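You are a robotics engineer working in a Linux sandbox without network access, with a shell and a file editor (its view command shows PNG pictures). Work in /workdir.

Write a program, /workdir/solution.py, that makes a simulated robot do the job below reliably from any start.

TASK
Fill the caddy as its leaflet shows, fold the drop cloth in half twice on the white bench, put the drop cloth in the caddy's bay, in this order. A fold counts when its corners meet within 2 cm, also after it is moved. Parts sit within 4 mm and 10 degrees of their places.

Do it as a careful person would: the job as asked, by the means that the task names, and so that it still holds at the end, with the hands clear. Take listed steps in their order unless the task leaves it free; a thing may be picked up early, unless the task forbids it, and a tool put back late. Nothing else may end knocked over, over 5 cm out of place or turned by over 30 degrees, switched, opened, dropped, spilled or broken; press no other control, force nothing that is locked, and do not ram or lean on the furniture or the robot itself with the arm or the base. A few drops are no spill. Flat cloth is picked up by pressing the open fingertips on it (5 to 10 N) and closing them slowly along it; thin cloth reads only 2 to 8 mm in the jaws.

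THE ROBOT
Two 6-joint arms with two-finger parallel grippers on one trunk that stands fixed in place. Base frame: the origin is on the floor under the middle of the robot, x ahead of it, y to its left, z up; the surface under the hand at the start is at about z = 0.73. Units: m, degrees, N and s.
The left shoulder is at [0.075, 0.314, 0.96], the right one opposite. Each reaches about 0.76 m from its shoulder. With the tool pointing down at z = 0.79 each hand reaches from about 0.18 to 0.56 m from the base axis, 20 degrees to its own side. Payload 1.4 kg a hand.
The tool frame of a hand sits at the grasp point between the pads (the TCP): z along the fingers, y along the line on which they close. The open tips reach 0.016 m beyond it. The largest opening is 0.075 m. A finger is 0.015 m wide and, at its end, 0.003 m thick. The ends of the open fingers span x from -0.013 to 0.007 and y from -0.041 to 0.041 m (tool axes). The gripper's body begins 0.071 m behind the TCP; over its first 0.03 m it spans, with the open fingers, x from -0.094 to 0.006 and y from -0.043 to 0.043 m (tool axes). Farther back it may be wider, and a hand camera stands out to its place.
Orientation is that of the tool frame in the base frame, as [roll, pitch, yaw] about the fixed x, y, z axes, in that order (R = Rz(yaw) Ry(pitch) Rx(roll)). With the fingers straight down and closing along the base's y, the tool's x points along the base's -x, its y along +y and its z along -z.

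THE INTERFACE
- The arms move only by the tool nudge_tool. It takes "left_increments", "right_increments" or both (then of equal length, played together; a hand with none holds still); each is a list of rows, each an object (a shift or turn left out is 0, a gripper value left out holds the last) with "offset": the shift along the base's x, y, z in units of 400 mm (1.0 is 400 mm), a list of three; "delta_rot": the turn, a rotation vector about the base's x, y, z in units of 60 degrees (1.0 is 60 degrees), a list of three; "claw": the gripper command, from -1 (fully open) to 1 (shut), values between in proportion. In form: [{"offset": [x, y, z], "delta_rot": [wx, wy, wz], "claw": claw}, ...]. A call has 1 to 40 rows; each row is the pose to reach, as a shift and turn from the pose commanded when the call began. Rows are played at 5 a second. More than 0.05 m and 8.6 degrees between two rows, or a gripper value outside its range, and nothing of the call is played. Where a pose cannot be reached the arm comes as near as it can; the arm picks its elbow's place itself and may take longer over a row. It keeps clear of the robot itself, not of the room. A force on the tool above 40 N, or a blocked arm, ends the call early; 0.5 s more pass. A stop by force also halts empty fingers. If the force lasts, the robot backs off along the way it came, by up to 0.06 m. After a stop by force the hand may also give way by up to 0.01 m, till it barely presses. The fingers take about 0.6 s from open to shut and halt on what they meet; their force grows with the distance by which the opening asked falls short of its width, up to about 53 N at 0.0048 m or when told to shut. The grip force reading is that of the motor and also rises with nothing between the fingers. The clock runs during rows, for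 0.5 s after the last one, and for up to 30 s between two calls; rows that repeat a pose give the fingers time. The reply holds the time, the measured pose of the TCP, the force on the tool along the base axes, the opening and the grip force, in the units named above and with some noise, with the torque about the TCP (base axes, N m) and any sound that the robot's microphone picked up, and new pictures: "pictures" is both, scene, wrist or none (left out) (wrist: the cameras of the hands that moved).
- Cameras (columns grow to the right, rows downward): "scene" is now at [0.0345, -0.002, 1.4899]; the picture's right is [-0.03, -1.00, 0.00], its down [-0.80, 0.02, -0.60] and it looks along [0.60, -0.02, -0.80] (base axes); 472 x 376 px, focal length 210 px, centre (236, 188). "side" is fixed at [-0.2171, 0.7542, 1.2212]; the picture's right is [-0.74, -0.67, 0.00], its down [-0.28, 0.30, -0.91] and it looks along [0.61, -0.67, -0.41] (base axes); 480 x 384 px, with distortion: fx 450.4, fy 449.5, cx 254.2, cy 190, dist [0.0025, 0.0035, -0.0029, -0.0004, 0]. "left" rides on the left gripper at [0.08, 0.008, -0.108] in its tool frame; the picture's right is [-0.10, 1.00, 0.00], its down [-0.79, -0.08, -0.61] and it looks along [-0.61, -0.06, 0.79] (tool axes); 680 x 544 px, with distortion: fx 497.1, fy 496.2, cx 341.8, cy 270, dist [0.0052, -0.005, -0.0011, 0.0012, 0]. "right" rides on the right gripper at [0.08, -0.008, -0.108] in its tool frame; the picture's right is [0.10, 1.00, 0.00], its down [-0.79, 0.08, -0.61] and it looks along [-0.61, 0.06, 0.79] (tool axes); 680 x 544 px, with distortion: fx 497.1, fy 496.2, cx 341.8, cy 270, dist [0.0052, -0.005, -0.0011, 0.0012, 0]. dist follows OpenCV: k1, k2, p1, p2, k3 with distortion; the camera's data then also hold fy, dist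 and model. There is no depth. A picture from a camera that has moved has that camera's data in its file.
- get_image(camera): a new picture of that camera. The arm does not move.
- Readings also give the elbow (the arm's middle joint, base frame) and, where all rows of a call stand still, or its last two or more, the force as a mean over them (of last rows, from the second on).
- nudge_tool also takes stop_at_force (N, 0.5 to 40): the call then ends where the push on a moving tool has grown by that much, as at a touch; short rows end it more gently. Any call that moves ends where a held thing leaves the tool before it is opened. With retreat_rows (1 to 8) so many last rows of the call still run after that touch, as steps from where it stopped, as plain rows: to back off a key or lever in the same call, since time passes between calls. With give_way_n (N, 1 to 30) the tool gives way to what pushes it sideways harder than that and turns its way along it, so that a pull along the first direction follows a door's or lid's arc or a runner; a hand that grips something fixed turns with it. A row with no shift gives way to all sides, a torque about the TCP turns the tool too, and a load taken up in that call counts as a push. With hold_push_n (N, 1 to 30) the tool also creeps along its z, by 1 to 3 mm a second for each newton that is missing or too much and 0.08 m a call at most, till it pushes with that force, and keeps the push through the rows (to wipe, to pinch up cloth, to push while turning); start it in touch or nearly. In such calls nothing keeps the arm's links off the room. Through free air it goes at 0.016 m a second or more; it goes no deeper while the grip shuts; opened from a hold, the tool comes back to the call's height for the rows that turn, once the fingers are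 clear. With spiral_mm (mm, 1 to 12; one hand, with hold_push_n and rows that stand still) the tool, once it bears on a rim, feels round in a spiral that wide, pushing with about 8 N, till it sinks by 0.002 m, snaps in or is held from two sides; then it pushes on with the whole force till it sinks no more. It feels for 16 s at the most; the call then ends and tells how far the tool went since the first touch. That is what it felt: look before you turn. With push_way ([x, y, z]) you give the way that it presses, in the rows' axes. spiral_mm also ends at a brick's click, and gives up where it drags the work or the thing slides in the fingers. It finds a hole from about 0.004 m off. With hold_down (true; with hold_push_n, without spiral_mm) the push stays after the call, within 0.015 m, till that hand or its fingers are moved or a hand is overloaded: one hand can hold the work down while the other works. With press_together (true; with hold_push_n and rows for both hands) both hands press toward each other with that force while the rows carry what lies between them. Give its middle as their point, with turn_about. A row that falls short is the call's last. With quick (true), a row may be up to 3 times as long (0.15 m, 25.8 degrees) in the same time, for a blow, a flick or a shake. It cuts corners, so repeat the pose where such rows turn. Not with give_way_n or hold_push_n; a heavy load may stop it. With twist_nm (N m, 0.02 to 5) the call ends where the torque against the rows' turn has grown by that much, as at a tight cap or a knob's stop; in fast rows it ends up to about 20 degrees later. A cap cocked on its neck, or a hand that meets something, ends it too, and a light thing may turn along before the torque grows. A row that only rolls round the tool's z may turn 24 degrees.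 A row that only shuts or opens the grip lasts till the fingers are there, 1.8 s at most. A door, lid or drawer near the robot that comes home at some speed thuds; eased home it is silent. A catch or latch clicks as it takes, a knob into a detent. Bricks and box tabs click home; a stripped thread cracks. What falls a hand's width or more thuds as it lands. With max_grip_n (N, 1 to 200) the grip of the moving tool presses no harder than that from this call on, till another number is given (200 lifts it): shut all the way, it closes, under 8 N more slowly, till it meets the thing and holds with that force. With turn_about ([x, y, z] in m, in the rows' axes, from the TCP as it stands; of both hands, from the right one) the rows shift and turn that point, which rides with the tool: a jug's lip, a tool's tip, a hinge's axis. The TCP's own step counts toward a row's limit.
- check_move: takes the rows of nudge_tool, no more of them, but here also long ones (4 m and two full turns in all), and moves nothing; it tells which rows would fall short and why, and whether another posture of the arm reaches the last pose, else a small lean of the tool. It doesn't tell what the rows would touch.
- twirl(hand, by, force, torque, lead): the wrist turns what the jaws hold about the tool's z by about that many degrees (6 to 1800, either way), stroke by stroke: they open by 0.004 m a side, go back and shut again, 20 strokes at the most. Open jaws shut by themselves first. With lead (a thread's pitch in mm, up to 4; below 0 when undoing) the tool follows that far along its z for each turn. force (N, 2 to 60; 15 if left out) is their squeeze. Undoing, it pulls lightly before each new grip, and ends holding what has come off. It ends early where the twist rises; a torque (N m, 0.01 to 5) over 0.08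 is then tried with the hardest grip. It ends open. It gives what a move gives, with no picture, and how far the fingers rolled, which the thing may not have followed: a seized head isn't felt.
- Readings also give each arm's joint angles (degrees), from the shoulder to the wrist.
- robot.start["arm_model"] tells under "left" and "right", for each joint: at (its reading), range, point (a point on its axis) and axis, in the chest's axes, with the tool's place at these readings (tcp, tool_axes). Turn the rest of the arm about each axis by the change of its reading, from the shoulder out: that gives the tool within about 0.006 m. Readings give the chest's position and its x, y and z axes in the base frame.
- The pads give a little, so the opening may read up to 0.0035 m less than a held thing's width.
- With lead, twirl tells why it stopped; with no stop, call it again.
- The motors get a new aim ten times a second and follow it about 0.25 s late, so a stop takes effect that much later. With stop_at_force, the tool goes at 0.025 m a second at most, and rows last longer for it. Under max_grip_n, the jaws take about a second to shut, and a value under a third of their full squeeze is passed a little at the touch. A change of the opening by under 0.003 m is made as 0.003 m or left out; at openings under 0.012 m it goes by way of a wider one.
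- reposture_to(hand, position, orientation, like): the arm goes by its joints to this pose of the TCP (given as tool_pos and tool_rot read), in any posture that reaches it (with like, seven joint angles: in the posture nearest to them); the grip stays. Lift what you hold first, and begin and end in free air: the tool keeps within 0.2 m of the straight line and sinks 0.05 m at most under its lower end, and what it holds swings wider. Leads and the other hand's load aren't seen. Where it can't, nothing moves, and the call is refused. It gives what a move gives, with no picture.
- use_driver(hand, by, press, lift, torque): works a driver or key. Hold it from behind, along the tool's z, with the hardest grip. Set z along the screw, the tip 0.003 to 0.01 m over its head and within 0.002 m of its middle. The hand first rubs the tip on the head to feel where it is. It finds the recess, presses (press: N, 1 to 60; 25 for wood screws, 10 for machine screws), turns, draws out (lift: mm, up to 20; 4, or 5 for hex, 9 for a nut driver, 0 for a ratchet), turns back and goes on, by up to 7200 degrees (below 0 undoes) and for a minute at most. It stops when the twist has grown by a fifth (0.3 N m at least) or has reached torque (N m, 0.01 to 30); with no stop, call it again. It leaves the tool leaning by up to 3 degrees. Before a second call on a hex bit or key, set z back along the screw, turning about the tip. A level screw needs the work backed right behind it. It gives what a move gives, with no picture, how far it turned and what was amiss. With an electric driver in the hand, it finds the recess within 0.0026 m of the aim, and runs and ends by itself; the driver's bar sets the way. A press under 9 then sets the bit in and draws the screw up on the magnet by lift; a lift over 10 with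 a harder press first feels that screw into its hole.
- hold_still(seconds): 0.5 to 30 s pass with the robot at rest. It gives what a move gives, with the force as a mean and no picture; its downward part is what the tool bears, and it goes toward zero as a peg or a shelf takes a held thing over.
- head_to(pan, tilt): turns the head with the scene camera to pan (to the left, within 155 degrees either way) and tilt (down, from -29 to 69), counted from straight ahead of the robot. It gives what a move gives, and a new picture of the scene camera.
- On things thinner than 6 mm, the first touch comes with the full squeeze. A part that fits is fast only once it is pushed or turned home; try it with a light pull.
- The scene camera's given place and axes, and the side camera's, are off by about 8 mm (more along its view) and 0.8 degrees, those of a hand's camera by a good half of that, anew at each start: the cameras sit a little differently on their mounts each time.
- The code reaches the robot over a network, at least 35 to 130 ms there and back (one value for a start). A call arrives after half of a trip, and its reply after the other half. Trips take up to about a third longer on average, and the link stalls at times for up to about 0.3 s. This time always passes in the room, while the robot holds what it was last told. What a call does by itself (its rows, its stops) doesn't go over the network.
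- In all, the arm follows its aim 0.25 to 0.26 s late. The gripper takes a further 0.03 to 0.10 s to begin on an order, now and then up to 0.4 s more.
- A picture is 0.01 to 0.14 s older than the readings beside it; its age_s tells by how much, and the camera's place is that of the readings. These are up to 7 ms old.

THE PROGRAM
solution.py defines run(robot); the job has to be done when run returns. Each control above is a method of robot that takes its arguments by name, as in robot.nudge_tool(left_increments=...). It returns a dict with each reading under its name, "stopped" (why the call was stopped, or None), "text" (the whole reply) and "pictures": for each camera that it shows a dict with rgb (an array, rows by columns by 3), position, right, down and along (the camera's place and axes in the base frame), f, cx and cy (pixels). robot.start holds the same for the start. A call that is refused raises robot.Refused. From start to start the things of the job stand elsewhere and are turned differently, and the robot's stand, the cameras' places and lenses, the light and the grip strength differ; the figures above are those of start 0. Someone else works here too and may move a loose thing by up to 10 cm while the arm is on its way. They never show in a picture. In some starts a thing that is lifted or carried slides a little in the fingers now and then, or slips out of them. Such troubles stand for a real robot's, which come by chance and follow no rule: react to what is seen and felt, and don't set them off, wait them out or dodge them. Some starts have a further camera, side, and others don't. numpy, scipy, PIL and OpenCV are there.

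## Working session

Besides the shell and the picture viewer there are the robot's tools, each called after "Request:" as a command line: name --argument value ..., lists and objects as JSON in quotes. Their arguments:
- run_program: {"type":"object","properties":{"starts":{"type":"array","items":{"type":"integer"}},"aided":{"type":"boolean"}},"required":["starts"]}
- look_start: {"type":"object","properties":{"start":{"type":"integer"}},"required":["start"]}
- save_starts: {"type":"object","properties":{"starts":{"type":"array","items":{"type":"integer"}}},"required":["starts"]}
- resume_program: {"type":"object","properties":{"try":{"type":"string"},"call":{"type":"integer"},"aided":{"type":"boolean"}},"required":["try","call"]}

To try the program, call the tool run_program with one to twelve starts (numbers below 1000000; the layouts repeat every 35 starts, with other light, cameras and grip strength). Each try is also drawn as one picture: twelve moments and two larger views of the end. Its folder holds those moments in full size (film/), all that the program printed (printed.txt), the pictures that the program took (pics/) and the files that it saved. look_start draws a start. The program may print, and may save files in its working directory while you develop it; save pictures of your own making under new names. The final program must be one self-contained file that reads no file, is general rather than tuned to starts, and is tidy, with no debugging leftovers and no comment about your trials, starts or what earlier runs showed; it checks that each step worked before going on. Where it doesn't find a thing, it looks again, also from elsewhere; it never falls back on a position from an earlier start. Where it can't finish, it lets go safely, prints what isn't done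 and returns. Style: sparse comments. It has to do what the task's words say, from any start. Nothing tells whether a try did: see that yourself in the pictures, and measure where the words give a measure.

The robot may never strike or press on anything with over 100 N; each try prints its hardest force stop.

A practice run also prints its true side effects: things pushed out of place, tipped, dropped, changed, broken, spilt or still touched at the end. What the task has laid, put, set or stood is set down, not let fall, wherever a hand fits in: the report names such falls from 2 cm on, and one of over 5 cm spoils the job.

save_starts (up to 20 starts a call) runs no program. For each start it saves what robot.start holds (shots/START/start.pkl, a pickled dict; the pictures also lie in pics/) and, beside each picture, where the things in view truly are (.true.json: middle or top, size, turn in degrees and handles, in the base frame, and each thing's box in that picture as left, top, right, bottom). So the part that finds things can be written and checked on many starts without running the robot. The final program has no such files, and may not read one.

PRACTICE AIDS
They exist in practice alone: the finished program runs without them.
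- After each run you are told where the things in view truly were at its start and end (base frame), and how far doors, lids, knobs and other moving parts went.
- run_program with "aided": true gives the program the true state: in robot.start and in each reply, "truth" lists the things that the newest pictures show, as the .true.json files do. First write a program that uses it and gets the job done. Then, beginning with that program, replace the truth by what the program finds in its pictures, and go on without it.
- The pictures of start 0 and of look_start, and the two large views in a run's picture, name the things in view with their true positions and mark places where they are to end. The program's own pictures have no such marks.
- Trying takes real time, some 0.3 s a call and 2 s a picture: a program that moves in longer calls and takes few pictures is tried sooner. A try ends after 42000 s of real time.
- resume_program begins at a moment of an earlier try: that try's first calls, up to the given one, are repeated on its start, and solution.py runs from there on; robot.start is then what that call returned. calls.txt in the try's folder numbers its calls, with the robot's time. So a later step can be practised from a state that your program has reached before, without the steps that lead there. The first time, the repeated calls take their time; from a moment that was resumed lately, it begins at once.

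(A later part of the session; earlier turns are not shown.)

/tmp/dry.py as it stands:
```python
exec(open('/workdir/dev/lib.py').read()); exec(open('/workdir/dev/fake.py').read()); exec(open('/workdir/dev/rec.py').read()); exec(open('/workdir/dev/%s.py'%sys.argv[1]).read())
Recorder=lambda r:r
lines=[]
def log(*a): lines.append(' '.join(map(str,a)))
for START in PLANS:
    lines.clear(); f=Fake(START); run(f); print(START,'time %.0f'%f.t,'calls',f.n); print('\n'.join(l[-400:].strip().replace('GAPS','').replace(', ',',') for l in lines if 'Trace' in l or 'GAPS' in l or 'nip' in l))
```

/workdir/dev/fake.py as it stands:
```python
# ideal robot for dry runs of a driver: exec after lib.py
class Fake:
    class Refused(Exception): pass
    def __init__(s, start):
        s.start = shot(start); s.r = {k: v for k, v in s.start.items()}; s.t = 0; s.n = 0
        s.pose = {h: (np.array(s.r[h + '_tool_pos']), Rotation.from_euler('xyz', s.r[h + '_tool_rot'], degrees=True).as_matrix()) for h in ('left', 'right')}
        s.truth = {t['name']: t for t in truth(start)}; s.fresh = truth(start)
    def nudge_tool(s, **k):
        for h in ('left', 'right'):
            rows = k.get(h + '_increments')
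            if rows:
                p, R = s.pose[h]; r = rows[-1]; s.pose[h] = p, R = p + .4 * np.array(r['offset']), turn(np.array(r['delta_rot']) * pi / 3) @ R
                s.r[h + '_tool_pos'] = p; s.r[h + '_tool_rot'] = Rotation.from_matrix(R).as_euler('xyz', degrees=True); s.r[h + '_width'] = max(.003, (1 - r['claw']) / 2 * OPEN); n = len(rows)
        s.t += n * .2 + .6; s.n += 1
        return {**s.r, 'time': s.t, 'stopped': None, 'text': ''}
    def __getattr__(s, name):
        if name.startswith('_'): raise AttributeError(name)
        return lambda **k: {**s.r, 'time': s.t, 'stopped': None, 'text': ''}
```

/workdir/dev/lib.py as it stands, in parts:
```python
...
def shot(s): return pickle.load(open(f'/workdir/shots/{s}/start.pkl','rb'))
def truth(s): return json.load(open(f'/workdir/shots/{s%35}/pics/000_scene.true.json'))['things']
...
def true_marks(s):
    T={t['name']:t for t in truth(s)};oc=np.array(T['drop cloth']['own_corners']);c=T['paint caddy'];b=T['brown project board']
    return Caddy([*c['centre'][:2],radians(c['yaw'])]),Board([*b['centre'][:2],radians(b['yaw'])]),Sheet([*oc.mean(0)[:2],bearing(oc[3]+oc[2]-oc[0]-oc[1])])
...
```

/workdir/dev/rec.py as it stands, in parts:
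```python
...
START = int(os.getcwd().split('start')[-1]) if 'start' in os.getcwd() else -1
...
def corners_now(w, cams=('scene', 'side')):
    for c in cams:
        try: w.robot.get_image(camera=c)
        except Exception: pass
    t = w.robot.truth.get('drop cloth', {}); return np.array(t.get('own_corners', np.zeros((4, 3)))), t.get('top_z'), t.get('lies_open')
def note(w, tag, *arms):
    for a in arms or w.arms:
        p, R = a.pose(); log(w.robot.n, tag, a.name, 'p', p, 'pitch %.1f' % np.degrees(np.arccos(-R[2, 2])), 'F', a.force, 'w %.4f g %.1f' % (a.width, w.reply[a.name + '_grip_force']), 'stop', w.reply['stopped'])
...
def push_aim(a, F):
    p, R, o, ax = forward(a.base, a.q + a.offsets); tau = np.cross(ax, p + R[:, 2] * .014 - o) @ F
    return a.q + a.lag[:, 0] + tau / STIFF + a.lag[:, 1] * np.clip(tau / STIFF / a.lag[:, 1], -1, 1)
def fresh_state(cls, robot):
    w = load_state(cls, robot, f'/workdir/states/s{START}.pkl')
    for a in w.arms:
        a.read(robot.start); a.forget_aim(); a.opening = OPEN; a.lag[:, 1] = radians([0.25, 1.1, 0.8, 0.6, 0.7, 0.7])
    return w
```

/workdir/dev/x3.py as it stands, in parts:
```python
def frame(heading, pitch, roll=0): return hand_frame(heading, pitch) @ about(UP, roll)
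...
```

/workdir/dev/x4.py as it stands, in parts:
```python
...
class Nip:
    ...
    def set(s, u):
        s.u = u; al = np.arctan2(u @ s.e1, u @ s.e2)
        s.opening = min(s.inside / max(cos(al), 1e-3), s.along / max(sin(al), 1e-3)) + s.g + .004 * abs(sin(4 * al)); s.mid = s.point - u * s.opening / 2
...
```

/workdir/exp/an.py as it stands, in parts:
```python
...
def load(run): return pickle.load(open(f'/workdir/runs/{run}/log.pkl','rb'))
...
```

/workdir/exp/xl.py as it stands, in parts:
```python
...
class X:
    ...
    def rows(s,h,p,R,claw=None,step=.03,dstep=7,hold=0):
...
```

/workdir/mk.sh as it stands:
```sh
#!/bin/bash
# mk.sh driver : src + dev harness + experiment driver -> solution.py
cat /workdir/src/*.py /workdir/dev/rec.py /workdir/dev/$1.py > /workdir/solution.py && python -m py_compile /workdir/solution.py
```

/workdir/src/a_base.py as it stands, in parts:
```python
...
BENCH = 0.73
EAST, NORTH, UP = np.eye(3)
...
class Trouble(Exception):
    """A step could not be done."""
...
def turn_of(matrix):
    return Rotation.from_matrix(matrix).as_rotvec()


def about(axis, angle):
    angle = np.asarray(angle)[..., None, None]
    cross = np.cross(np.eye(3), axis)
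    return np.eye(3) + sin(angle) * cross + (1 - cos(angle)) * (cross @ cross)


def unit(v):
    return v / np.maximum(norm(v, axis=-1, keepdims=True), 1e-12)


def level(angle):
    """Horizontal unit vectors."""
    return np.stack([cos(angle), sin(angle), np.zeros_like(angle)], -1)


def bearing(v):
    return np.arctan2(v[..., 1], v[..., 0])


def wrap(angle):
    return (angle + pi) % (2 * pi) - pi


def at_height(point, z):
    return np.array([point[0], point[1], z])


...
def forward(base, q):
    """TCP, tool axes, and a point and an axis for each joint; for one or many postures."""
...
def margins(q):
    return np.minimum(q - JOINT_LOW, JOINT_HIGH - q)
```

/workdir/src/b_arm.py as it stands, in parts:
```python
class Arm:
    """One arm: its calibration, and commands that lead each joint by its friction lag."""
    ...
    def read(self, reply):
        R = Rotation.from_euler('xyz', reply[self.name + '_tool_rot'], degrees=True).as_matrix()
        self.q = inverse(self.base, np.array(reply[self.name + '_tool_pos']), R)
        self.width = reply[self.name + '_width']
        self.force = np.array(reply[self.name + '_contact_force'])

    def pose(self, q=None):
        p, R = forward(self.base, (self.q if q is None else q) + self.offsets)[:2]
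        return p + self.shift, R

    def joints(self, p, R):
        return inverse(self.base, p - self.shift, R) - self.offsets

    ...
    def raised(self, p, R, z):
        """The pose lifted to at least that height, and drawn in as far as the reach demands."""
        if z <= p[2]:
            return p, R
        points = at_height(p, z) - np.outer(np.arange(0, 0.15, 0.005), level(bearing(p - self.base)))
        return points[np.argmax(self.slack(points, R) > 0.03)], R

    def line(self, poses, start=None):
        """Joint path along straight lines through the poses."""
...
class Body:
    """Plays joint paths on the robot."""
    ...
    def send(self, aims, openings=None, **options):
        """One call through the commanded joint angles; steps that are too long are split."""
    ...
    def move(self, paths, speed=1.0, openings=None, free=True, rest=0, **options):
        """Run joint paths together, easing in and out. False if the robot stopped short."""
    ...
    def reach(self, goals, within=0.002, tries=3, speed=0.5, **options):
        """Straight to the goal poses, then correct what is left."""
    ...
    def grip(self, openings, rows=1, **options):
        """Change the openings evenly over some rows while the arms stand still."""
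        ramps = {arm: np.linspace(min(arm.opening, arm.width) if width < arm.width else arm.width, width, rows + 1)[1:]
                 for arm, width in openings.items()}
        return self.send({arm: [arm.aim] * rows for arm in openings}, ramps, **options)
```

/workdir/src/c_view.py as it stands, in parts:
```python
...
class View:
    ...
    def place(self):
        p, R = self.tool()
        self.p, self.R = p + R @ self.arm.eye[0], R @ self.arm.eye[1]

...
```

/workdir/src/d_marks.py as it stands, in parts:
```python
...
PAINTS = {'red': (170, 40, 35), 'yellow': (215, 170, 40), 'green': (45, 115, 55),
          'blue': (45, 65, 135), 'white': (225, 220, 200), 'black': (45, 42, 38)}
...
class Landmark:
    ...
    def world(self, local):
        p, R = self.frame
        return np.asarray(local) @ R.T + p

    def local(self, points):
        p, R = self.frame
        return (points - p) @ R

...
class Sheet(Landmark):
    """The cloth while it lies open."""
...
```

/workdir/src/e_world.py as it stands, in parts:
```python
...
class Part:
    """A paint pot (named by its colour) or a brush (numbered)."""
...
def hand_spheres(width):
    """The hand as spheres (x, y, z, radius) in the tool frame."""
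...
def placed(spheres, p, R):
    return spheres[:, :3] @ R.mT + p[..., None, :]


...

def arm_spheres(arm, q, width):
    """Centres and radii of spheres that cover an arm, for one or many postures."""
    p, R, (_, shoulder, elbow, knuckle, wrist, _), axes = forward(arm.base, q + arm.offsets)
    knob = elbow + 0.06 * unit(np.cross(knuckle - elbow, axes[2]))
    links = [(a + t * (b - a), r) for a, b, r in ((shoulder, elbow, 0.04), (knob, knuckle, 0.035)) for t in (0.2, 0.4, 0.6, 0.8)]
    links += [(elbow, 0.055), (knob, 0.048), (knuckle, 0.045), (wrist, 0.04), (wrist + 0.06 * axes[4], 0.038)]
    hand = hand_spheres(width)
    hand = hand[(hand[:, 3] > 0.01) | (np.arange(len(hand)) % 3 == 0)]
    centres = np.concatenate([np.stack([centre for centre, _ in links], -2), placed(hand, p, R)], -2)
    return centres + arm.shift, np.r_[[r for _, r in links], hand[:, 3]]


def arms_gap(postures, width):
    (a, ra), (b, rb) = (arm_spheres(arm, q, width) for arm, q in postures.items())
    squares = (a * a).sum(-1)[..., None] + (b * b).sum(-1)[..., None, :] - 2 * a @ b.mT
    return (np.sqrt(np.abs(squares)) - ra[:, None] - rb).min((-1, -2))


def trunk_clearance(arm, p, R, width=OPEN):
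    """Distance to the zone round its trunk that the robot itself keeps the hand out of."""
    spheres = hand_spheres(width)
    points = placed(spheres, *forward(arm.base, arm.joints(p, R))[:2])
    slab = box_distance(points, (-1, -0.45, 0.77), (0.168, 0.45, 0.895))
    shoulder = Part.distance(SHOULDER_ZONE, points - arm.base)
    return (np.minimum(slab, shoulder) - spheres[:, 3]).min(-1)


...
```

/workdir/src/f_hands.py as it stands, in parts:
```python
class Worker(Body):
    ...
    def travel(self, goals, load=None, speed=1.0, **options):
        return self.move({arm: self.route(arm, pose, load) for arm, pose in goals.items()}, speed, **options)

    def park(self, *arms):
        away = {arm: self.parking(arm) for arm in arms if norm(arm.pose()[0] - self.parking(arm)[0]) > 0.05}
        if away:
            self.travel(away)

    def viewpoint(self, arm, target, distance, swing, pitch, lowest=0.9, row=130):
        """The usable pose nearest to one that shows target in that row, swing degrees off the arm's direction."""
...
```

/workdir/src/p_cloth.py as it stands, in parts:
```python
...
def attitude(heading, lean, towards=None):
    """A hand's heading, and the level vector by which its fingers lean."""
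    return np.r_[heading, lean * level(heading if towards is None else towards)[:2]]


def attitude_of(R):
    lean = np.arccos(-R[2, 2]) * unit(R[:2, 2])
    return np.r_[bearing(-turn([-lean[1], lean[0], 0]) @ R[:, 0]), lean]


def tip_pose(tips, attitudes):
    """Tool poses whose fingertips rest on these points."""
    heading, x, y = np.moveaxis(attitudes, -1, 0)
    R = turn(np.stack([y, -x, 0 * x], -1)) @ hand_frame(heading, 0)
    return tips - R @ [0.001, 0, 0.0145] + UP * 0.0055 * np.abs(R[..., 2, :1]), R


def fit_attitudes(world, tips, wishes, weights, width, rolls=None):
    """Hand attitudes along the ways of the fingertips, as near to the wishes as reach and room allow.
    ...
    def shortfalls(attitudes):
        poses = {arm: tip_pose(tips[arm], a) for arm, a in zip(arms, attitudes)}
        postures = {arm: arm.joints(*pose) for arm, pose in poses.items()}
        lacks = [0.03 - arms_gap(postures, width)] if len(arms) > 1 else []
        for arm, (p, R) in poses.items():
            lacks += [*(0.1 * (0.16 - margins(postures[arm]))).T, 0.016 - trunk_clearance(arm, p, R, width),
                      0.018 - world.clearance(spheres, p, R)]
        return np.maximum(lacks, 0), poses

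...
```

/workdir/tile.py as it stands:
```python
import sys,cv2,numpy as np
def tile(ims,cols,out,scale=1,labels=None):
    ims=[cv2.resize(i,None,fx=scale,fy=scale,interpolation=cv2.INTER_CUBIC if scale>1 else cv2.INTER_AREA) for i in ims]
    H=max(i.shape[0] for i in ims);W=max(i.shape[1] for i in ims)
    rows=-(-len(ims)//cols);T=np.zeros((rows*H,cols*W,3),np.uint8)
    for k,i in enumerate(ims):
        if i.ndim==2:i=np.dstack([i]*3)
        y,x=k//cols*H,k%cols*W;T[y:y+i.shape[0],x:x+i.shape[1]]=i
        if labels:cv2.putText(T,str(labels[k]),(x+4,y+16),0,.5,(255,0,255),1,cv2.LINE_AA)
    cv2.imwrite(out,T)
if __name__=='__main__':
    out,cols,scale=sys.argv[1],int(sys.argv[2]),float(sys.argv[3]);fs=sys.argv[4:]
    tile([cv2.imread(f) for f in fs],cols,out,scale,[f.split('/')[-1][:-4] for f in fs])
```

View /workdir/start0/pics/000_scene.png

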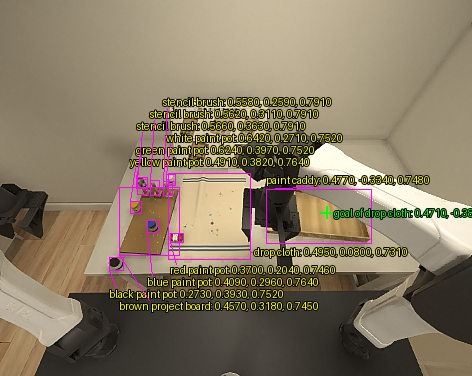

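View /workdir/start0/pics/000_side.png

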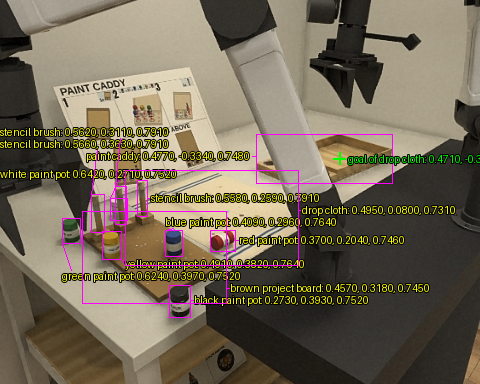

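```bash
cd /workdir; cat > dev/x5.py <<'E'
def run(robot):
    w = Body(robot); rng = np.random.default_rng(START); out = []
    while len(out) < 150:
        c = np.array([rng.uniform(.3, .5), rng.uniform(-.08, .12), rng.choice([.745, .745, .85, .93])]); th = rng.uniform(-1.7, 1.7)
        d = level(pi / 2 + th); s = np.linspace(.4, .02, 39)
        poses = {}
        for a in w.arms:
            att = np.r_[rng.uniform(-1.6, 1.6) - .6 * a.side, rng.normal(0, .3, 2) + [.15, -.1 * a.side]]
            tips = c + a.side * (np.outer(np.minimum(s, .25), d) + np.outer(np.maximum(s - .25, 0) * 2, NORTH)) / 2
            poses[a] = tip_pose(tips, np.tile(att, (39, 1)))
        q = {a: a.joints(*poses[a]) for a in w.arms}; gap = arms_gap(q, .03)
        ok = np.min([np.minimum(margins(q[a]).min(-1), 5 * trunk_clearance(a, *poses[a])) for a in w.arms], 0) > .06
        n = np.argmin(np.r_[ok & (gap > -.03), False])
        if n < 5 or gap[0] < .08 or gap[n - 1] > 0: continue
        args = {}
        for a in w.arms:
            p0, R0 = a.pose()
            args[a.name + '_increments'] = [{'offset': ((p - p0) / .4).tolist(), 'delta_rot': (turn_of(R @ R0.T) * 3 / pi).tolist(), 'claw': .2} for p, R in zip(poses[a][0][:n], poses[a][1][:n])]
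        try: r = robot.check_move(**args); out.append((q[w.left][:n], q[w.right][:n], gap[:n], r['text']))
        except robot.Refused as e: out.append((None, None, None, str(e)))
    pickle.dump(out, open('gaps.pkl', 'wb'))
E
./mk.sh x5
```

```text
(no output)
```

Request:
run_program --starts '[1]'

```text
start 1: the program ran to its end; ended at 23 s after 150 calls; force stops 0; side effects: none; picture: runs/009_start1/film.png
truly, at the start (base frame, m): paint caddy middle [0.388, -0.405, 0.748], turned -81.0 degrees; red paint pot middle [0.282, 0.275, 0.764], turned -7.0 degrees; yellow paint pot middle [0.55, 0.272, 0.745], turned 87.0 degrees; green paint pot middle [0.23, 0.196, 0.764], turned 110.0 degrees; blue paint pot middle [0.359, 0.35, 0.752], turned -53.0 degrees; black paint pot middle [0.302, 0.342, 0.752], turned 129.0 degrees; stencil brush middle [0.475, 0.298, 0.791], turned -90.0 degrees; stencil brush middle [0.475, 0.246, 0.791], turned -90.0 degrees; stencil brush middle [0.475, 0.194, 0.791], turned -90.0 degrees; drop cloth middle [0.395, -0.02, 0.731], its own corners [[0.195, 0.127, 0.731], [0.197, -0.168, 0.731], [0.593, -0.166, 0.731], [0.593, 0.125, 0.731]], 99% lying open; white bench top [0.495, -0.27, 0.73], turned -90.0 degrees; caddy's bay top [0.442, -0.397, 0.736], turned -81.0 degrees; brown project board middle [0.37, 0.245, 0.745], turned -90.0 degrees; paint caddy leaflet middle [0.714, -0.039, 0.863], turned -90.0 degrees
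truly, at the end (base frame, m): paint caddy middle [0.388, -0.405, 0.748], turned -81.0 degrees; red paint pot middle [0.282, 0.275, 0.764], turned -7.0 degrees; yellow paint pot middle [0.55, 0.272, 0.745], turned 87.0 degrees; green paint pot middle [0.23, 0.196, 0.764], turned 110.0 degrees; blue paint pot middle [0.359, 0.35, 0.752], turned -53.0 degrees; black paint pot middle [0.302, 0.342, 0.752], turned 129.0 degrees; stencil brush middle [0.475, 0.298, 0.791], turned -90.0 degrees; stencil brush middle [0.475, 0.246, 0.791], turned -90.0 degrees; stencil brush middle [0.475, 0.194, 0.791], turned -90.0 degrees; drop cloth middle [0.395, -0.02, 0.731], its own corners [[0.195, 0.127, 0.731], [0.197, -0.168, 0.731], [0.593, -0.166, 0.731], [0.593, 0.125, 0.731]], 99% lying open; white bench top [0.495, -0.27, 0.73], turned -90.0 degrees; caddy's bay top [0.442, -0.397, 0.736], turned -81.0 degrees; brown project board middle [0.37, 0.245, 0.745], turned -90.0 degrees; paint caddy leaflet middle [0.714, -0.039, 0.863], turned -90.0 degrees
```

```bash
cd /workdir; cat > /tmp/g.py <<'E'
exec(open('/workdir/dev/lib.py').read())
import re
D=pickle.load(open('runs/009_start1/gaps.pkl','rb'))
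for d in D[:3]: print(d[3][:600]); print(d[2])
E
python /tmp/g.py
python - <<'E'
exec(open('/workdir/dev/lib.py').read())
for s in range(20):
    c,b,sh=true_marks(s)
    bc=b.world([[x,y,0] for x in(-.075,.075) for y in(-.145,.145)]);cc=c.world([[x,y,0] for x in(-.105,.105) for y in(-.188,.188)])
    print(s,'sheet %.3f %.3f %4.1f'%(*sh.place[:2],np.degrees(sh.place[2])),'| board %.3f %.3f %5.0f miny %.3f'%(*b.place[:2],np.degrees(b.place[2]),bc[:,1].min()),'| caddy %.3f %.3f %5.0f maxy %.3f at x %.2f'%(*c.place[:2],np.degrees(c.place[2]),cc[:,1].max(),cc[cc[:,1].argmax(),0]),'gap %.3f'%(bc[:,1].min()-cc[:,1].max()),'bay',c.world([0,.055,0])[:2])
E
```

```text
every row is in reach
[ 0.3895  0.3705  0.3516  0.3322  0.3124  0.2925  0.2727  0.2529  0.2332  0.2134  0.1937  0.1741  0.1538  0.1337  0.1139  0.0945  0.0873  0.078   0.0689  0.0599  0.0511
  0.0426  0.0344  0.0268  0.0198  0.0138  0.0091  0.0026 -0.0074 -0.0174 -0.0274]
every row is in reach
[ 0.3617  0.3417  0.3218  0.3018  0.2818  0.2618  0.2386  0.2155  0.1926  0.1698  0.1471  0.1247  0.1026  0.0807  0.0593  0.0384  0.028   0.0178  0.0077 -0.0022 -0.0117
 -0.0207 -0.0288]
left hand would fall short: row 36 (row 36: the arm would meet the other arm; short by 0.005 m and 0.0 degrees; another posture of the arm reaches the last pose)
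[ 0.4395  0.4198  0.4001  0.3804  0.3608  0.3412  0.3216  0.3021  0.2826  0.2633  0.244   0.2248  0.2057  0.1869  0.1682  0.1498  0.1399  0.1299  0.12    0.11    0.1001
  0.0902  0.0803  0.0704  0.0605  0.0507  0.0409  0.0311  0.0215  0.012   0.0028 -0.0058 -0.0133 -0.0176 -0.0165 -0.0188 -0.0245]
0 sheet 0.495 0.079  0.1 | board 0.457 0.318   -94 miny 0.233 | caddy 0.477 -0.334   174 maxy -0.136 at x 0.39 gap 0.369 bay [ 0.4713 -0.3887]
1 sheet 0.394 -0.021  0.0 | board 0.370 0.245   -90 miny 0.170 | caddy 0.388 -0.405   -81 maxy -0.272 at x 0.56 gap 0.442 bay [ 0.4423 -0.3964]
2 sheet 0.445 0.029 -0.0 | board 0.459 0.288   -84 miny 0.198 | caddy 0.532 -0.352   -73 maxy -0.197 at x 0.68 gap 0.395 bay [ 0.5846 -0.3359]
3 sheet 0.494 -0.021  0.0 | board 0.434 0.229   -94 miny 0.144 | caddy 0.483 -0.323    82 maxy -0.193 at x 0.31 gap 0.337 bay [ 0.4285 -0.3153]
4 sheet 0.405 0.026 -1.2 | board 0.339 0.299   -98 miny 0.205 | caddy 0.398 -0.360  -153 maxy -0.145 at x 0.41 gap 0.349 bay [ 0.423 -0.409]
5 sheet 0.445 0.130 -0.0 | board 0.433 0.375   -87 miny 0.293 | caddy 0.509 -0.343   167 maxy -0.136 at x 0.45 gap 0.429 bay [ 0.4966 -0.3966]
6 sheet 0.494 -0.021  0.0 | board 0.445 0.250   -90 miny 0.175 | caddy 0.516 -0.459  -179 maxy -0.269 at x 0.62 gap 0.444 bay [ 0.517 -0.514]
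7 sheet 0.431 0.045 -2.5 | board 0.369 0.273   -85 miny 0.186 | caddy 0.419 -0.316   -94 maxy -0.198 at x 0.24 gap 0.384 bay [ 0.4739 -0.3198]
8 sheet 0.445 0.048  3.8 | board 0.416 0.279   -84 miny 0.189 | caddy 0.437 -0.273   -94 maxy -0.155 at x 0.26 gap 0.344 bay [ 0.4919 -0.2768]
9 sheet 0.462 -0.003 -0.1 | board 0.445 0.250   -90 miny 0.175 | caddy 0.490 -0.295   -86 maxy -0.177 at x 0.67 gap 0.352 bay [ 0.5449 -0.2912]
10 sheet 0.456 0.038 -2.6 | board 0.404 0.273   -90 miny 0.198 | caddy 0.422 -0.251   -87 maxy -0.136 at x 0.60 gap 0.334 bay [ 0.4769 -0.2481]
11 sheet 0.445 0.029 -0.0 | board 0.390 0.291   -98 miny 0.197 | caddy 0.437 -0.338   -78 maxy -0.196 at x 0.60 gap 0.393 bay [ 0.4908 -0.3266]
12 sheet 0.445 0.029 -0.0 | board 0.385 0.283   -87 miny 0.201 | caddy 0.463 -0.342   -95 maxy -0.221 at x 0.28 gap 0.422 bay [ 0.5178 -0.3468]
13 sheet 0.445 0.130 -0.0 | board 0.378 0.380   -94 miny 0.295 | caddy 0.467 -0.285  -172 maxy -0.084 at x 0.54 gap 0.379 bay [ 0.4747 -0.3395]
14 sheet 0.494 -0.021  0.0 | board 0.445 0.250   -90 miny 0.175 | caddy 0.502 -0.366   -96 maxy -0.242 at x 0.33 gap 0.417 bay [ 0.5567 -0.3717]
15 sheet 0.445 0.029 -0.0 | board 0.397 0.286   -85 miny 0.199 | caddy 0.398 -0.405    14 maxy -0.197 at x 0.45 gap 0.396 bay [ 0.3847 -0.3516]
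16 sheet 0.445 -0.021  0.0 | board 0.365 0.236   -95 miny 0.149 | caddy 0.483 -0.393    79 maxy -0.254 at x 0.32 gap 0.403 bay [ 0.429  -0.3825]
17 sheet 0.494 0.080  0.0 | board 0.470 0.329   -87 miny 0.247 | caddy 0.485 -0.325  -153 maxy -0.110 at x 0.49 gap 0.356 bay [ 0.51  -0.374]
18 sheet 0.494 0.029 -0.0 | board 0.445 0.300   -90 miny 0.225 | caddy 0.550 -0.425   172 maxy -0.224 at x 0.47 gap 0.449 bay [ 0.5423 -0.4795]
19 sheet 0.460 0.029  1.1 | board 0.395 0.300   -90 miny 0.225 | caddy 0.520 -0.419   162 maxy -0.208 at x 0.48 gap 0.433 bay [ 0.503  -0.4713]
```

```bash
cd /workdir; cat > /tmp/g.py <<'E'
exec(open('/workdir/dev/lib.py').read())
import re
D=pickle.load(open('runs/009_start1/gaps.pkl','rb'))
w=Body.__new__(Body); st=shot(1); L,R_=Arm('left',st),Arm('right',st)
res=[];other=set()
for ql,qr,gap,t in D:
    m=re.findall(r'row (\d+): ([^;]*);',t)
    ks=[int(a) for a,b in m if 'other arm' in b]
    for a,b in m:
        if 'other arm' not in b: other.add(b)
    if ks:
        k=min(ks)-1; (a,ra),(b,rb)=arm_spheres(L,ql[k],.03),arm_spheres(R_,qr[k],.03)
        d=norm(a[:,None]-b,axis=-1)-ra[:,None]-rb; i,j=np.unravel_index(d.argmin(),d.shape)
        res.append((round(gap[k],3),int(i),int(j)))
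    else: res.append((-1,0,0))
print(other); res.sort(); print([r for r in res if r[0]>-1].__len__()); print([(float(a),b,c) for a,b,c in res[-45:]])
print(len(a)); print((hand_spheres(.03)[(hand_spheres(.03)[:,3]>.01)|(np.arange(len(hand_spheres(.03)))%3==0)][:19]*1000).round().astype(int).tolist())
E
python /tmp/g.py
```

```text
set()
35
[(-1.0, 0, 0), (-1.0, 0, 0), (-1.0, 0, 0), (-1.0, 0, 0), (-1.0, 0, 0), (-1.0, 0, 0), (-1.0, 0, 0), (-1.0, 0, 0), (-1.0, 0, 0), (-1.0, 0, 0), (-0.029, 29, 17), (-0.028, 15, 13), (-0.028, 22, 19), (-0.026, 17, 24), (-0.026, 19, 19), (-0.024, 14, 15), (-0.023, 19, 18), (-0.022, 20, 23), (-0.021, 17, 20), (-0.02, 17, 14), (-0.019, 15, 13), (-0.019, 25, 20), (-0.019, 29, 21), (-0.018, 21, 24), (-0.015, 13, 14), (-0.015, 29, 20), (-0.014, 19, 32), (-0.013, 21, 20), (-0.012, 14, 13), (-0.012, 17, 17), (-0.012, 17, 17), (-0.011, 25, 32), (-0.01, 12, 12), (-0.01, 17, 20), (-0.009, 29, 71), (-0.008, 12, 12), (-0.007, 16, 12), (-0.004, 6, 10), (-0.004, 20, 20), (-0.003, 12, 13), (-0.001, 12, 13), (0.0, 12, 20), (-0.0, 16, 12), (0.005, 13, 12), (0.007, 10, 12)]
80
[[80, 0, -108, 24], [45, 0, -125, 14], [-44, 0, -120, 34], [-44, 0, -165, 42], [-79, -42, -86, 17], [-79, -14, -86, 17], [-79, 14, -86, 17], [-79, 42, -86, 17], [-55, -42, -86, 17], [-55, -14, -86, 17], [-55, 14, -86, 17], [-55, 42, -86, 17], [-31, -42, -86, 17], [-31, -14, -86, 17], [-31, 14, -86, 17], [-31, 42, -86, 17], [-8, -42, -86, 17], [-8, -14, -86, 17], [-8, 14, -86, 17]]
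```

```bash
cd /workdir
python - <<'E'
import re
s=open('src/e_world.py').read()
old=s[s.index('def arm_spheres'):s.index('def trunk_clearance')]
new='''def arm_spheres(base, q, width):
    """Centres and radii of spheres that cover an arm, for one or many postures."""
    p, R, (_, shoulder, elbow, knuckle, wrist, _), axes = forward(base, q)
    knob = elbow + 0.06 * unit(np.cross(knuckle - elbow, axes[2]))
    links = [(a + t * (b - a), r) for a, b, r in ((shoulder, elbow, 0.04), (knob, knuckle, 0.035)) for t in (0.2, 0.4, 0.6, 0.8)]
    links += [(elbow, 0.055), (knob, 0.048), (knuckle, 0.045), (wrist, 0.04), (wrist + 0.06 * axes[4], 0.038)]
    hand = hand_spheres(width)
    hand = hand[(hand[:, 3] > 0.01) | (np.arange(len(hand)) % 7 == 0)]
    centres = np.concatenate([np.stack([centre for centre, _ in links], -2), placed(hand, p, R)], -2)
    return centres, np.r_[[r for _, r in links], hand[:, 3]]


def arms_gap(postures, width):
    """Room between the arms: the lesser of the true one and the one that the robot reckons with."""
    gaps = []
    for true in (0, 1):
        (a, ra), (b, rb) = (arm_spheres(arm.base + true * arm.shift, q + true * arm.offsets, width) for arm, q in postures.items())
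        squares = (a * a).sum(-1)[..., None] + (b * b).sum(-1)[..., None, :] - 2 * a @ b.mT
        gaps.append((np.sqrt(np.abs(squares)) - ra[:, None] - rb).min((-1, -2)))
    return np.minimum(*gaps)


'''
open('src/e_world.py','w').write(s.replace(old,new))
s=open('src/p_cloth.py').read()
open('src/p_cloth.py','w').write(s.replace("[0.03 - arms_gap","[0.025 - arms_gap"))
E
cat > dev/x6.py <<'E'
if 'Fake' not in globals(): Fake = int
def setup(robot):
    w = fresh_state(Worker, Recorder(robot)); oc = np.array(w.robot.truth['drop cloth']['own_corners'])
    true = Sheet([*oc.mean(0)[:2], bearing(oc[3] + oc[2] - oc[0] - oc[1])]); sh = Sheet(w.world.sheet.place)
    w.mine = lambda p: sh.world(true.local(np.array(p)))
    for c in PAINTS:
        t = w.robot.truth.get(c + ' paint pot')
        if t: w.world.parts[c] = Part(c, w.mine(t['centre']) - [0, 0, .022])
    return w
def show(w, tag, cams=('scene',)):
    c, top, op = corners_now(w, cams); log('   CLOTH', tag, w.robot.n, 't %.0f' % w.reply['time'], c.round(3).tolist(), top, op); return w.mine(c)
def plan(w, *a, **k):
    t = time.time(); poses, lack = fit_attitudes(w.world, *a, **k)
    log('   GAPS %.3f %.1fs' % (lack, time.time() - t), [[np.degrees(attitude_of(R[i])).round().astype(int).tolist() for i in sorted({0, len(R) // 2, len(R) - 1})] for p, R in poses.values()]); return poses
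class Nip:
    "edge: point on the cloth's edge; inward: unit vector into the cloth"
    def __init__(s, a, edge, inward, kind, inside, size, lean=15, turn_ahead=0):
        s.a, s.kind, s.inward = a, kind, inward; s.point = edge + inside * inward
        if kind == 'along': s.opening, s.shift, s.tilt, h = size, 0 * inward, 0, bearing(inward)
        else: s.opening = inside + size; s.shift = inward * s.opening / 2; s.tilt = radians(2); h = bearing(inward) + pi / 2
        s.mid = s.point - s.shift; radial = bearing(edge - a.base) - turn_ahead
        s.heading = h if kind == 'along' and abs(wrap(h - radial)) < 1.9 else radial + wrap(2 * (h - radial)) / 2
        s.roll = np.sign(inward @ level(s.heading + pi / 2)) * s.tilt; s.wish = attitude(s.heading, radians(lean))
def pinch(w, nips, force=6, rows=6):
    arms = [n.a for n in nips]
    poses = plan(w, {n.a: n.mid + np.outer([0, 1], n.shift) for n in nips}, {n.a: [n.wish] * 2 for n in nips}, [4, .5, .5], .04, {n.a: n.roll for n in nips})
    for n in nips: n.pose = tip_pose(n.mid, attitude_of(poses[n.a][1][1]))
    at = lambda dz, out=0: {n.a: n.a.raised(n.pose[0] - out * n.inward, n.pose[1], n.pose[0][2] + dz) for n in nips}
    w.travel(at(.04), openings={n.a: n.opening for n in nips})
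    w.reach(at(.012), tries=1); w.reach(at(.003), .0015, speed=.25, pictures='wrist'); note(w, 'over', *arms)
    log('   goal', [n.pose[0] for n in nips], [round(n.opening, 4) for n in nips])
    q0 = {a: a.aim for a in arms}; goal = {a: push_aim(a, -force * UP) for a in arms}
    w.send({a: list(np.linspace(a.aim, goal[a], 5)[1:]) for a in arms}); note(w, 'pressed', *arms)
    dq = {}
    for n in nips:
        p, R = n.a.pose(); dq[n.a] = n.a.joints(p + n.shift, R) - n.a.q
    t = np.arange(1, rows + 1) / rows
    ok = w.send({a: list(goal[a] + np.outer(t, dq[a])) for a in arms}, {n.a: n.opening * (1 - t) for n in nips}); note(w, 'closed', *arms)
    if ok: w.send({a: list(np.linspace(a.aim, q0[a] + dq[a], 3)) for a in arms}, pictures='wrist')
    else: w.grip({a: 0 for a in arms}, 2, pictures='wrist')
    note(w, 'eased', *arms)
def tip_now(a): p, R = a.pose(); return p + R @ [.001, 0, .0145]
def drape(w, arms, hang, goal, way, spin, back=25, slack=.003, brush=.06, speed=.5, floor=BENCH, high=0):
    "lift what is held till it hangs, turn it by spin, and lay it moving along way so that the hands' middle ends over goal"
    tips = np.array([tip_now(a) for a in arms]); mid = tips.mean(0); arms_off = (tips - mid) * [1, 1, 0]
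    if len(arms) > 1: arms_off -= unit(arms_off) * slack / 2
    begin = goal - way * (hang + brush - .01); top = max(floor + hang + .015, high)
    keys = [(mid, mid[2], 0), (mid, BENCH + .3 * hang, 0), (mid, BENCH + .65 * hang, 0), (mid, BENCH + hang + .01, 0)]
    keys += [(mid + t * (begin - mid), top, t) for t in (.33, .66, 1)]
    keys += [(begin + way * brush, floor + hang - .02, 1)]
    keys += [(begin + way * brush + t * way * (hang - .01), floor + (hang - .02) * (1 - t) + .009 * t, 1) for t in (.25, .5, .75, 1)]
    way_of = {a: np.array([at_height(c, z) + about(UP, spin * t) @ off for c, z, t in keys]) for a, off in zip(arms, arms_off)}
    wishes = {}
    for a in arms:
        now = attitude_of(a.pose()[1]); rows = []
        for k, (c, z, t) in enumerate(keys):
            lean = (about(UP, spin * t) @ [*now[1:], 0])[:2] - radians(back) * way[:2] * np.clip((k - 6) / 5, 0, 1)
            rows.append([now[0] + spin * t, *lean])
        wishes[a] = np.array(rows)
    weights = np.full((len(keys), 3), .3); weights[:, 0] = .8; weights[0] = 10; weights[-1] = 1.5, .7, .7
    poses = plan(w, way_of, wishes, weights, 0.); first = 1
    for last in (4, 7, 9, 12):
        w.move({a: a.line(list(zip(p[first:last], R[first:last]))) for a, (p, R) in poses.items()}, speed, pictures='both' if last != 9 else 'scene'); note(w, 'arc %d' % last, *arms); first = last
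        show(w, 'arc', ('side',) if last != 12 else ('scene',))
    w.grip({a: .024 for a in arms}, 2)
    out = {a: (a.pose()[0] - .025 * a.pose()[1][:, 2] + .012 * way, a.pose()[1]) for a in arms}
    w.move({a: a.line([a.raised(*pose, pose[0][2] + dz) for dz in (.001, .05)]) for a, pose in out.items()}, .4, pictures='wrist')
def free_middle(w):
    b = w.world.board.world([[x, y, 0] for x in (-.075, .075) for y in (-.145, .145)]); c = w.world.caddy.world([[x, y, 0] for x in (-.105, .105) for y in (-.188, .188)])
    return np.array([max(.41, w.world.sheet.place[0] - .05), np.clip(0, c[:, 1].max() + .185, b[:, 1].min() - .185), BENCH])
def fold1(w, kind, inside, size, lean, theta, back):
    sh = w.world.sheet; hx, hy = Sheet.HALF; ex, ey = sh.frame[1].T[:2]; w.park(*w.arms)
    C = free_middle(w); m = w.mirror = -1 if C[1] > 0 else 1; way = level(m * radians(90 - theta)) * 1; way = level(m * radians(theta)); spin = m * radians(theta) - sh.place[2]
    nips = [Nip(a, sh.world([0, a.side * hy, .001]), -a.side * ey, kind, inside, size, lean, spin / 2) for a in w.arms]
    pinch(w, nips); show(w, 'pinched'); pleat = size / 2 if kind == 'along' else 0
    drape(w, w.arms, hx - pleat, C + way * (.1 - pleat), way, spin, back)
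    c = show(w, 'FOLD1', ('side', 'scene')); log('   FOLD1 errors', [np.round([(p - q) @ way, (p - q) @ np.cross(UP, way), p[2] - q[2]], 3) for p, q in ((c[0], c[3]), (c[1], c[2]))])
    if isinstance(w.robot, Fake): c = np.array([C - .1 * way + s * hy * np.cross(UP, way) for s in (1, -1, -1, 1)]) + .003 * UP
    return c, way
def fold2(w, c, way, crest_kind, inside, back, away):
    if max(norm(c[0] - c[3]), norm(c[1] - c[2])) > .045: raise Trouble('fold 1 too bad')
    mid = c.mean(0); side = unit((c[0] + c[3] - c[1] - c[2]) * [1, 1, 0]); way = np.cross(side, UP); mid[2] = BENCH + .002
    gap = abs((c[0] + c[1] - c[2] - c[3]) @ way) / 4
    at_crest, at_open = (w.left, w.right) if way[1] > 0 else (w.right, w.left)
    spin = w.mirror * radians(70) - bearing(way)
    nips = [Nip(at_crest, mid + .196 * way, -way, *(('along', .018, .045, 25) if crest_kind == 'along' else ('edge', .028, .008, 0)), spin / 2),
            Nip(at_open, mid, way, 'edge', inside + gap, .008 + gap, 0, spin / 2)]
    pinch(w, nips); show(w, 'pinched')
    C = free_middle(w); way2 = level(w.mirror * radians(-20)) * away
    drape(w, [at_crest, at_open], .137, C + way2 * .065, way2, spin, back, brush=.05)
    c = show(w, 'FOLD2', ('side', 'scene')); log('   FOLD2 spread %.3f' % max(norm(p - q) for p in c for q in c))
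    w.park(w.left); inward = level(w.mirror * radians(70))
    if isinstance(w.robot, Fake): c = np.array([C - .073 * way2 - .1 * inward] * 4)
    return c, way2, inward
def carry(w, c, along, inward, kind, inside, where):
    if max(norm(p - q) for p in c for q in c) > .05: raise Trouble('fold 2 too bad')
    a = w.right; corner = at_height(c.mean(0), BENCH + .003); cad = w.world.caddy
    if kind == 'short': edge, u, hang = corner + where * along, inward, .199 - inside
    else: edge, u, hang = corner + where * inward, along, .147 - inside
    w.travel({a: w.viewpoint(a, corner + .07 * along + .09 * inward, .28, 0, 0, lowest=.82)}, pictures='wrist')
    n = Nip(a, edge, u, 'edge', inside, .012, 10); pinch(w, [n]); show(w, 'pinched')
    axis = cad.frame[1][:, 1 if kind == 'short' else 0]; bay = cad.world([0, .055, 0]); best = []
    for way in (axis, -axis):
        h = bearing(bay - a.base) + wrap(2 * (bearing(way) + pi / 2 - bearing(bay - a.base))) / 2
        best.append((-way @ unit(a.base - bay) * (kind != 'short') - (way @ cad.frame[1][:, 1]), way, h - attitude_of(a.pose()[1])[0]))
    _, way, spin = min(best, key=lambda b: b[0])
    drape(w, [a], hang, bay + way * (hang + inside) / 2 - way * inside, way, spin, 20, brush=.02, floor=BENCH + .008, high=BENCH + hang + .055)
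    c = show(w, 'BAY', ('side', 'scene')); log('   BAY spread %.3f' % max(norm(p - q) for p in c for q in c), cad.local(c).round(3).tolist())
    w.travel({a: w.viewpoint(a, bay, .3, 0, 0, lowest=.88)}, pictures='wrist')
PLANS = {1: (('along', .018, .045, 15, 45, 25), ('along', .03, 25, 1), ('short', .04, .073)),
         2: (('along', .025, .06, 15, 45, 0), ('edge', .03, 15, -1), ('short', .055, .073)),
         3: (('along', .012, .045, 20, 45, 30), ('along', .035, 25, -1), ('long', .04, .1)),
         6: (('edge', .03, .008, 5, 45, 25), ('along', .03, 25, 1), ('short', .04, .05)),
         9: (('edge', .03, .008, 5, 45, 10), ('edge', .035, 25, 1), ('long', .055, .1)),
         12: (('along', .018, .045, 15, 50, 25), ('along', .025, 0, -1), ('short', .03, .073)),
         13: (('along', .018, .05, 0, 45, 15), ('along', .03, 25, -1), ('short', .04, .03)),
         16: (('along', .018, .04, 25, 45, 25), ('along', .03, 25, 1), ('long', .04, .06))}
def run(robot):
    w = setup(robot); t0 = time.time(); w.robot.head_to(pan=0, tilt=60); P = PLANS[START]
    try: carry(w, *fold2(w, *fold1(w, *P[0]), *P[1]), *P[2])
    except Exception: log(traceback.format_exc()); print('ERR')
    log('real %.0f' % (time.time() - t0))
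E
OMP_NUM_THREADS=1 python /tmp/dry.py x6
```

```text
1 time 94 calls 42
 0.000 0.1s [[[-90,0,-15],[-90,0,-15]],[[90,0,15],[90,0,15]]]
 0.000 1.5s [[[-90,0,-15],[-45,11,-10],[-47,-5,-25]],[[90,0,15],[124,-7,14],[135,-6,18]]]
 0.000 0.6s [[[-135,-18,-18],[-134,-19,-19]],[[-45,1,1],[-45,1,1]]]
 0.001 4.9s [[[-134,-19,-19],[-107,-10,-35],[-104,-21,-39]],[[-46,2,2],[-20,0,2],[-17,-19,15]]]
 0.000 0.1s [[[-20,10,-2],[-20,10,-2]]]
 0.000 0.2s [[[-20,10,-2],[-81,4,-10],[-81,-14,-13]]]
2 time 94 calls 42
 0.000 0.1s [[[-90,0,-15],[-90,0,-15]],[[90,0,15],[90,0,15]]]
 0.000 2.8s [[[-90,0,-15],[-45,11,-11],[-45,11,-11]],[[90,0,15],[130,-8,6],[137,-8,12]]]
 0.000 1.3s [[[-45,2,-5],[-45,2,-5]],[[-45,-3,6],[-45,-3,6]]]
 0.000 5.0s [[[-45,2,-6],[-7,27,1],[-18,23,-3]],[[-45,-3,6],[-5,-6,26],[-18,9,12]]]
 0.000 0.0s [[[-20,10,-2],[-20,10,-2]]]
 0.000 0.4s [[[-20,10,-2],[-73,6,-13],[-95,6,-33]]]
ERR
3 time 49 calls 23
 0.000 2.1s [[[-89,0,-7],[-89,0,-7]],[[89,0,20],[89,0,20]]]
 0.000 1.4s [[[-89,0,-7],[-44,7,-5],[-44,-5,-31]],[[90,0,20],[124,-3,-2],[141,17,-18]]]
 0.001 0.6s [[[-135,-5,-5],[-134,-11,-12]],[[-45,-10,13],[-46,-12,15]]]
 0.034 2.7s [[[-134,-11,-13],[107,-13,-69],[-122,14,-29]],[[-46,-12,15],[-23,13,39],[-17,5,3]]]
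nt call last):
  File "<string>",line 120,in run
  File "<string>",line 90,in fold2
  File "<string>",line 63,in drape
  File "/workdir/src/b_arm.py",line 53,in line
    return self.checked(np.vstack(path))
           ~~~~~~~~~~~~^^^^^^^^^^^^^^^^^
  File "/workdir/src/b_arm.py",line 62,in checked
    raise Trouble(f'the {self.name} hand cannot reach')
Trouble: the left hand cannot reach
6 time 96 calls 42
 0.016 0.9s [[[-4,5,-1],[0,5,-2]],[[0,5,2],[0,5,2]]]
 0.001 2.3s [[[0,5,-2],[45,7,4],[43,4,-7]],[[0,5,2],[48,7,-6],[81,29,-5]]]
 0.000 2.2s [[[-134,-17,-18],[-134,-17,-18]],[[-45,1,1],[-45,1,1]]]
 0.001 4.8s [[[-133,-17,-18],[-102,-4,-24],[-120,-12,-26]],[[-45,1,1],[-22,1,0],[-31,-15,10]]]
 0.000 0.0s [[[-20,10,-2],[-20,10,-2]]]
 0.000 1.1s [[[-20,10,-2],[2,13,9],[9,27,27]]]
9 time 89 calls 42
 0.000 0.6s [[[0,15,-2],[0,14,-2]],[[0,5,2],[0,5,2]]]
 0.000 3.9s [[[0,14,-2],[45,12,6],[45,5,0]],[[0,5,2],[54,1,6],[85,11,14]]]
 0.001 0.6s [[[-45,3,-6],[-44,4,-7]],[[-45,-5,8],[-47,-5,9]]]
 0.001 4.9s [[[-44,3,-8],[-14,11,-23],[18,10,5]],[[-47,-5,9],[-21,-10,-4],[-21,-16,13]]]
 0.000 0.0s [[[70,5,9],[70,5,9]]]
 0.000 0.0s [[[70,5,9],[3,10,-1],[3,11,-21]]]
12 time 97 calls 42
 0.000 0.1s [[[-90,0,-15],[-90,0,-15]],[[90,0,15],[90,0,15]]]
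 0.000 1.7s [[[-90,0,-15],[-40,12,-11],[-49,-1,-42]],[[90,0,15],[137,5,-19],[146,30,-25]]]
 0.000 0.2s [[[-130,-16,-19],[-130,-16,-19]],[[-40,1,2],[-40,1,2]]]
 0.000 4.8s [[[-130,-16,-19],[-113,-6,-33],[-111,-7,-30]],[[-40,1,2],[-14,1,18],[-18,0,13]]]
 0.000 0.0s [[[-20,10,-2],[-20,10,-2]]]
 0.000 0.5s [[[-20,10,-1],[-96,4,7],[-109,4,10]]]
ERR
13 time 48 calls 24
 0.000 0.3s [[[90,0,27],[90,0,27]],[[90,0,6],[90,0,6]]]
 0.001 4.9s [[[90,0,27],[46,21,22],[51,15,34]],[[90,0,6],[43,6,3],[44,-5,14]]]
 0.001 0.4s [[[137,-8,8],[136,-11,12]],[[46,1,-2],[47,1,-2]]]
 0.042 2.5s [[[136,-12,13],[-106,-24,72],[124,5,36]],[[47,1,-3],[21,1,9],[22,18,13]]]
t call last):
  File "<string>",line 120,in run
  File "<string>",line 90,in fold2
  File "<string>",line 63,in drape
  File "/workdir/src/b_arm.py",line 53,in line
    return self.checked(np.vstack(path))
           ~~~~~~~~~~~~^^^^^^^^^^^^^^^^^
  File "/workdir/src/b_arm.py",line 62,in checked
    raise Trouble(f'the {self.name} hand cannot reach')
Trouble: the right hand cannot reach
16 time 92 calls 42
 0.015 0.4s [[[-86,3,-29],[-86,3,-29]],[[90,0,25],[90,0,25]]]
 0.010 1.4s [[[-84,5,-26],[-42,23,-16],[-43,8,-31]],[[91,0,25],[128,-4,-3],[134,5,15]]]
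 0.000 0.2s [[[-135,-18,-18],[-135,-18,-18]],[[-45,1,1],[-45,1,1]]]
 0.001 4.7s [[[-135,-18,-18],[-108,-10,-31],[-105,-24,-40]],[[-45,1,1],[-19,1,1],[-18,-16,11]]]
 0.000 0.0s [[[70,5,9],[70,5,9]]]
 0.000 0.0s [[[70,5,9],[-10,9,-4],[-10,6,-23]]]
```

```bash
cd /workdir; sed -i "s/3: (('along', .012, .045, 20, 45, 30), ('along'/3: (('along', .012, .045, 20, 45, 30), ('edge'/; s/13: (('along', .018, .05, 0, 45, 15), ('along'/13: (('along', .018, .05, 0, 45, 15), ('edge'/" dev/x6.py; sed -i 's/for START in PLANS:/for START in [int(x) for x in sys.argv[2:]] or PLANS:/' /tmp/dry.py; cp /tmp/dry.py dev/dry.py; OMP_NUM_THREADS=1 python dev/dry.py x6 3 13 | cut -c1-60; ./mk.sh x6
```

```text
3 time 92 calls 42
 0.000 2.5s [[[-89,0,-7],[-89,0,-7]],[[89,0,20],[89,0,20]]]
 0.000 1.8s [[[-89,0,-7],[-44,7,-5],[-44,-5,-31]],[[90,0,20]
 0.001 0.6s [[[-45,11,-14],[-45,11,-14]],[[-45,-3,6],[-46,-3
 0.001 5.9s [[[-44,10,-15],[-2,25,-20],[-16,42,-21]],[[-46,-
 0.000 0.1s [[[70,2,10],[70,2,10]]]
 0.000 0.0s [[[70,1,10],[-8,10,1],[-8,13,21]]]
13 time 90 calls 42
 0.000 0.3s [[[90,0,27],[90,0,27]],[[90,0,6],[90,0,6]]]
 0.001 6.0s [[[90,0,27],[46,21,22],[51,15,34]],[[90,0,6],[43
 0.000 1.2s [[[45,8,10],[44,7,10]],[[45,-6,-9],[45,-7,-10]]]
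 0.001 4.1s [[[43,7,10],[-33,45,-14],[6,47,1]],[[46,-6,-11],
 0.000 0.3s [[[19,33,9],[19,33,9]]]
 0.000 0.5s [[[19,33,9],[8,36,5],[8,33,24]]]
```

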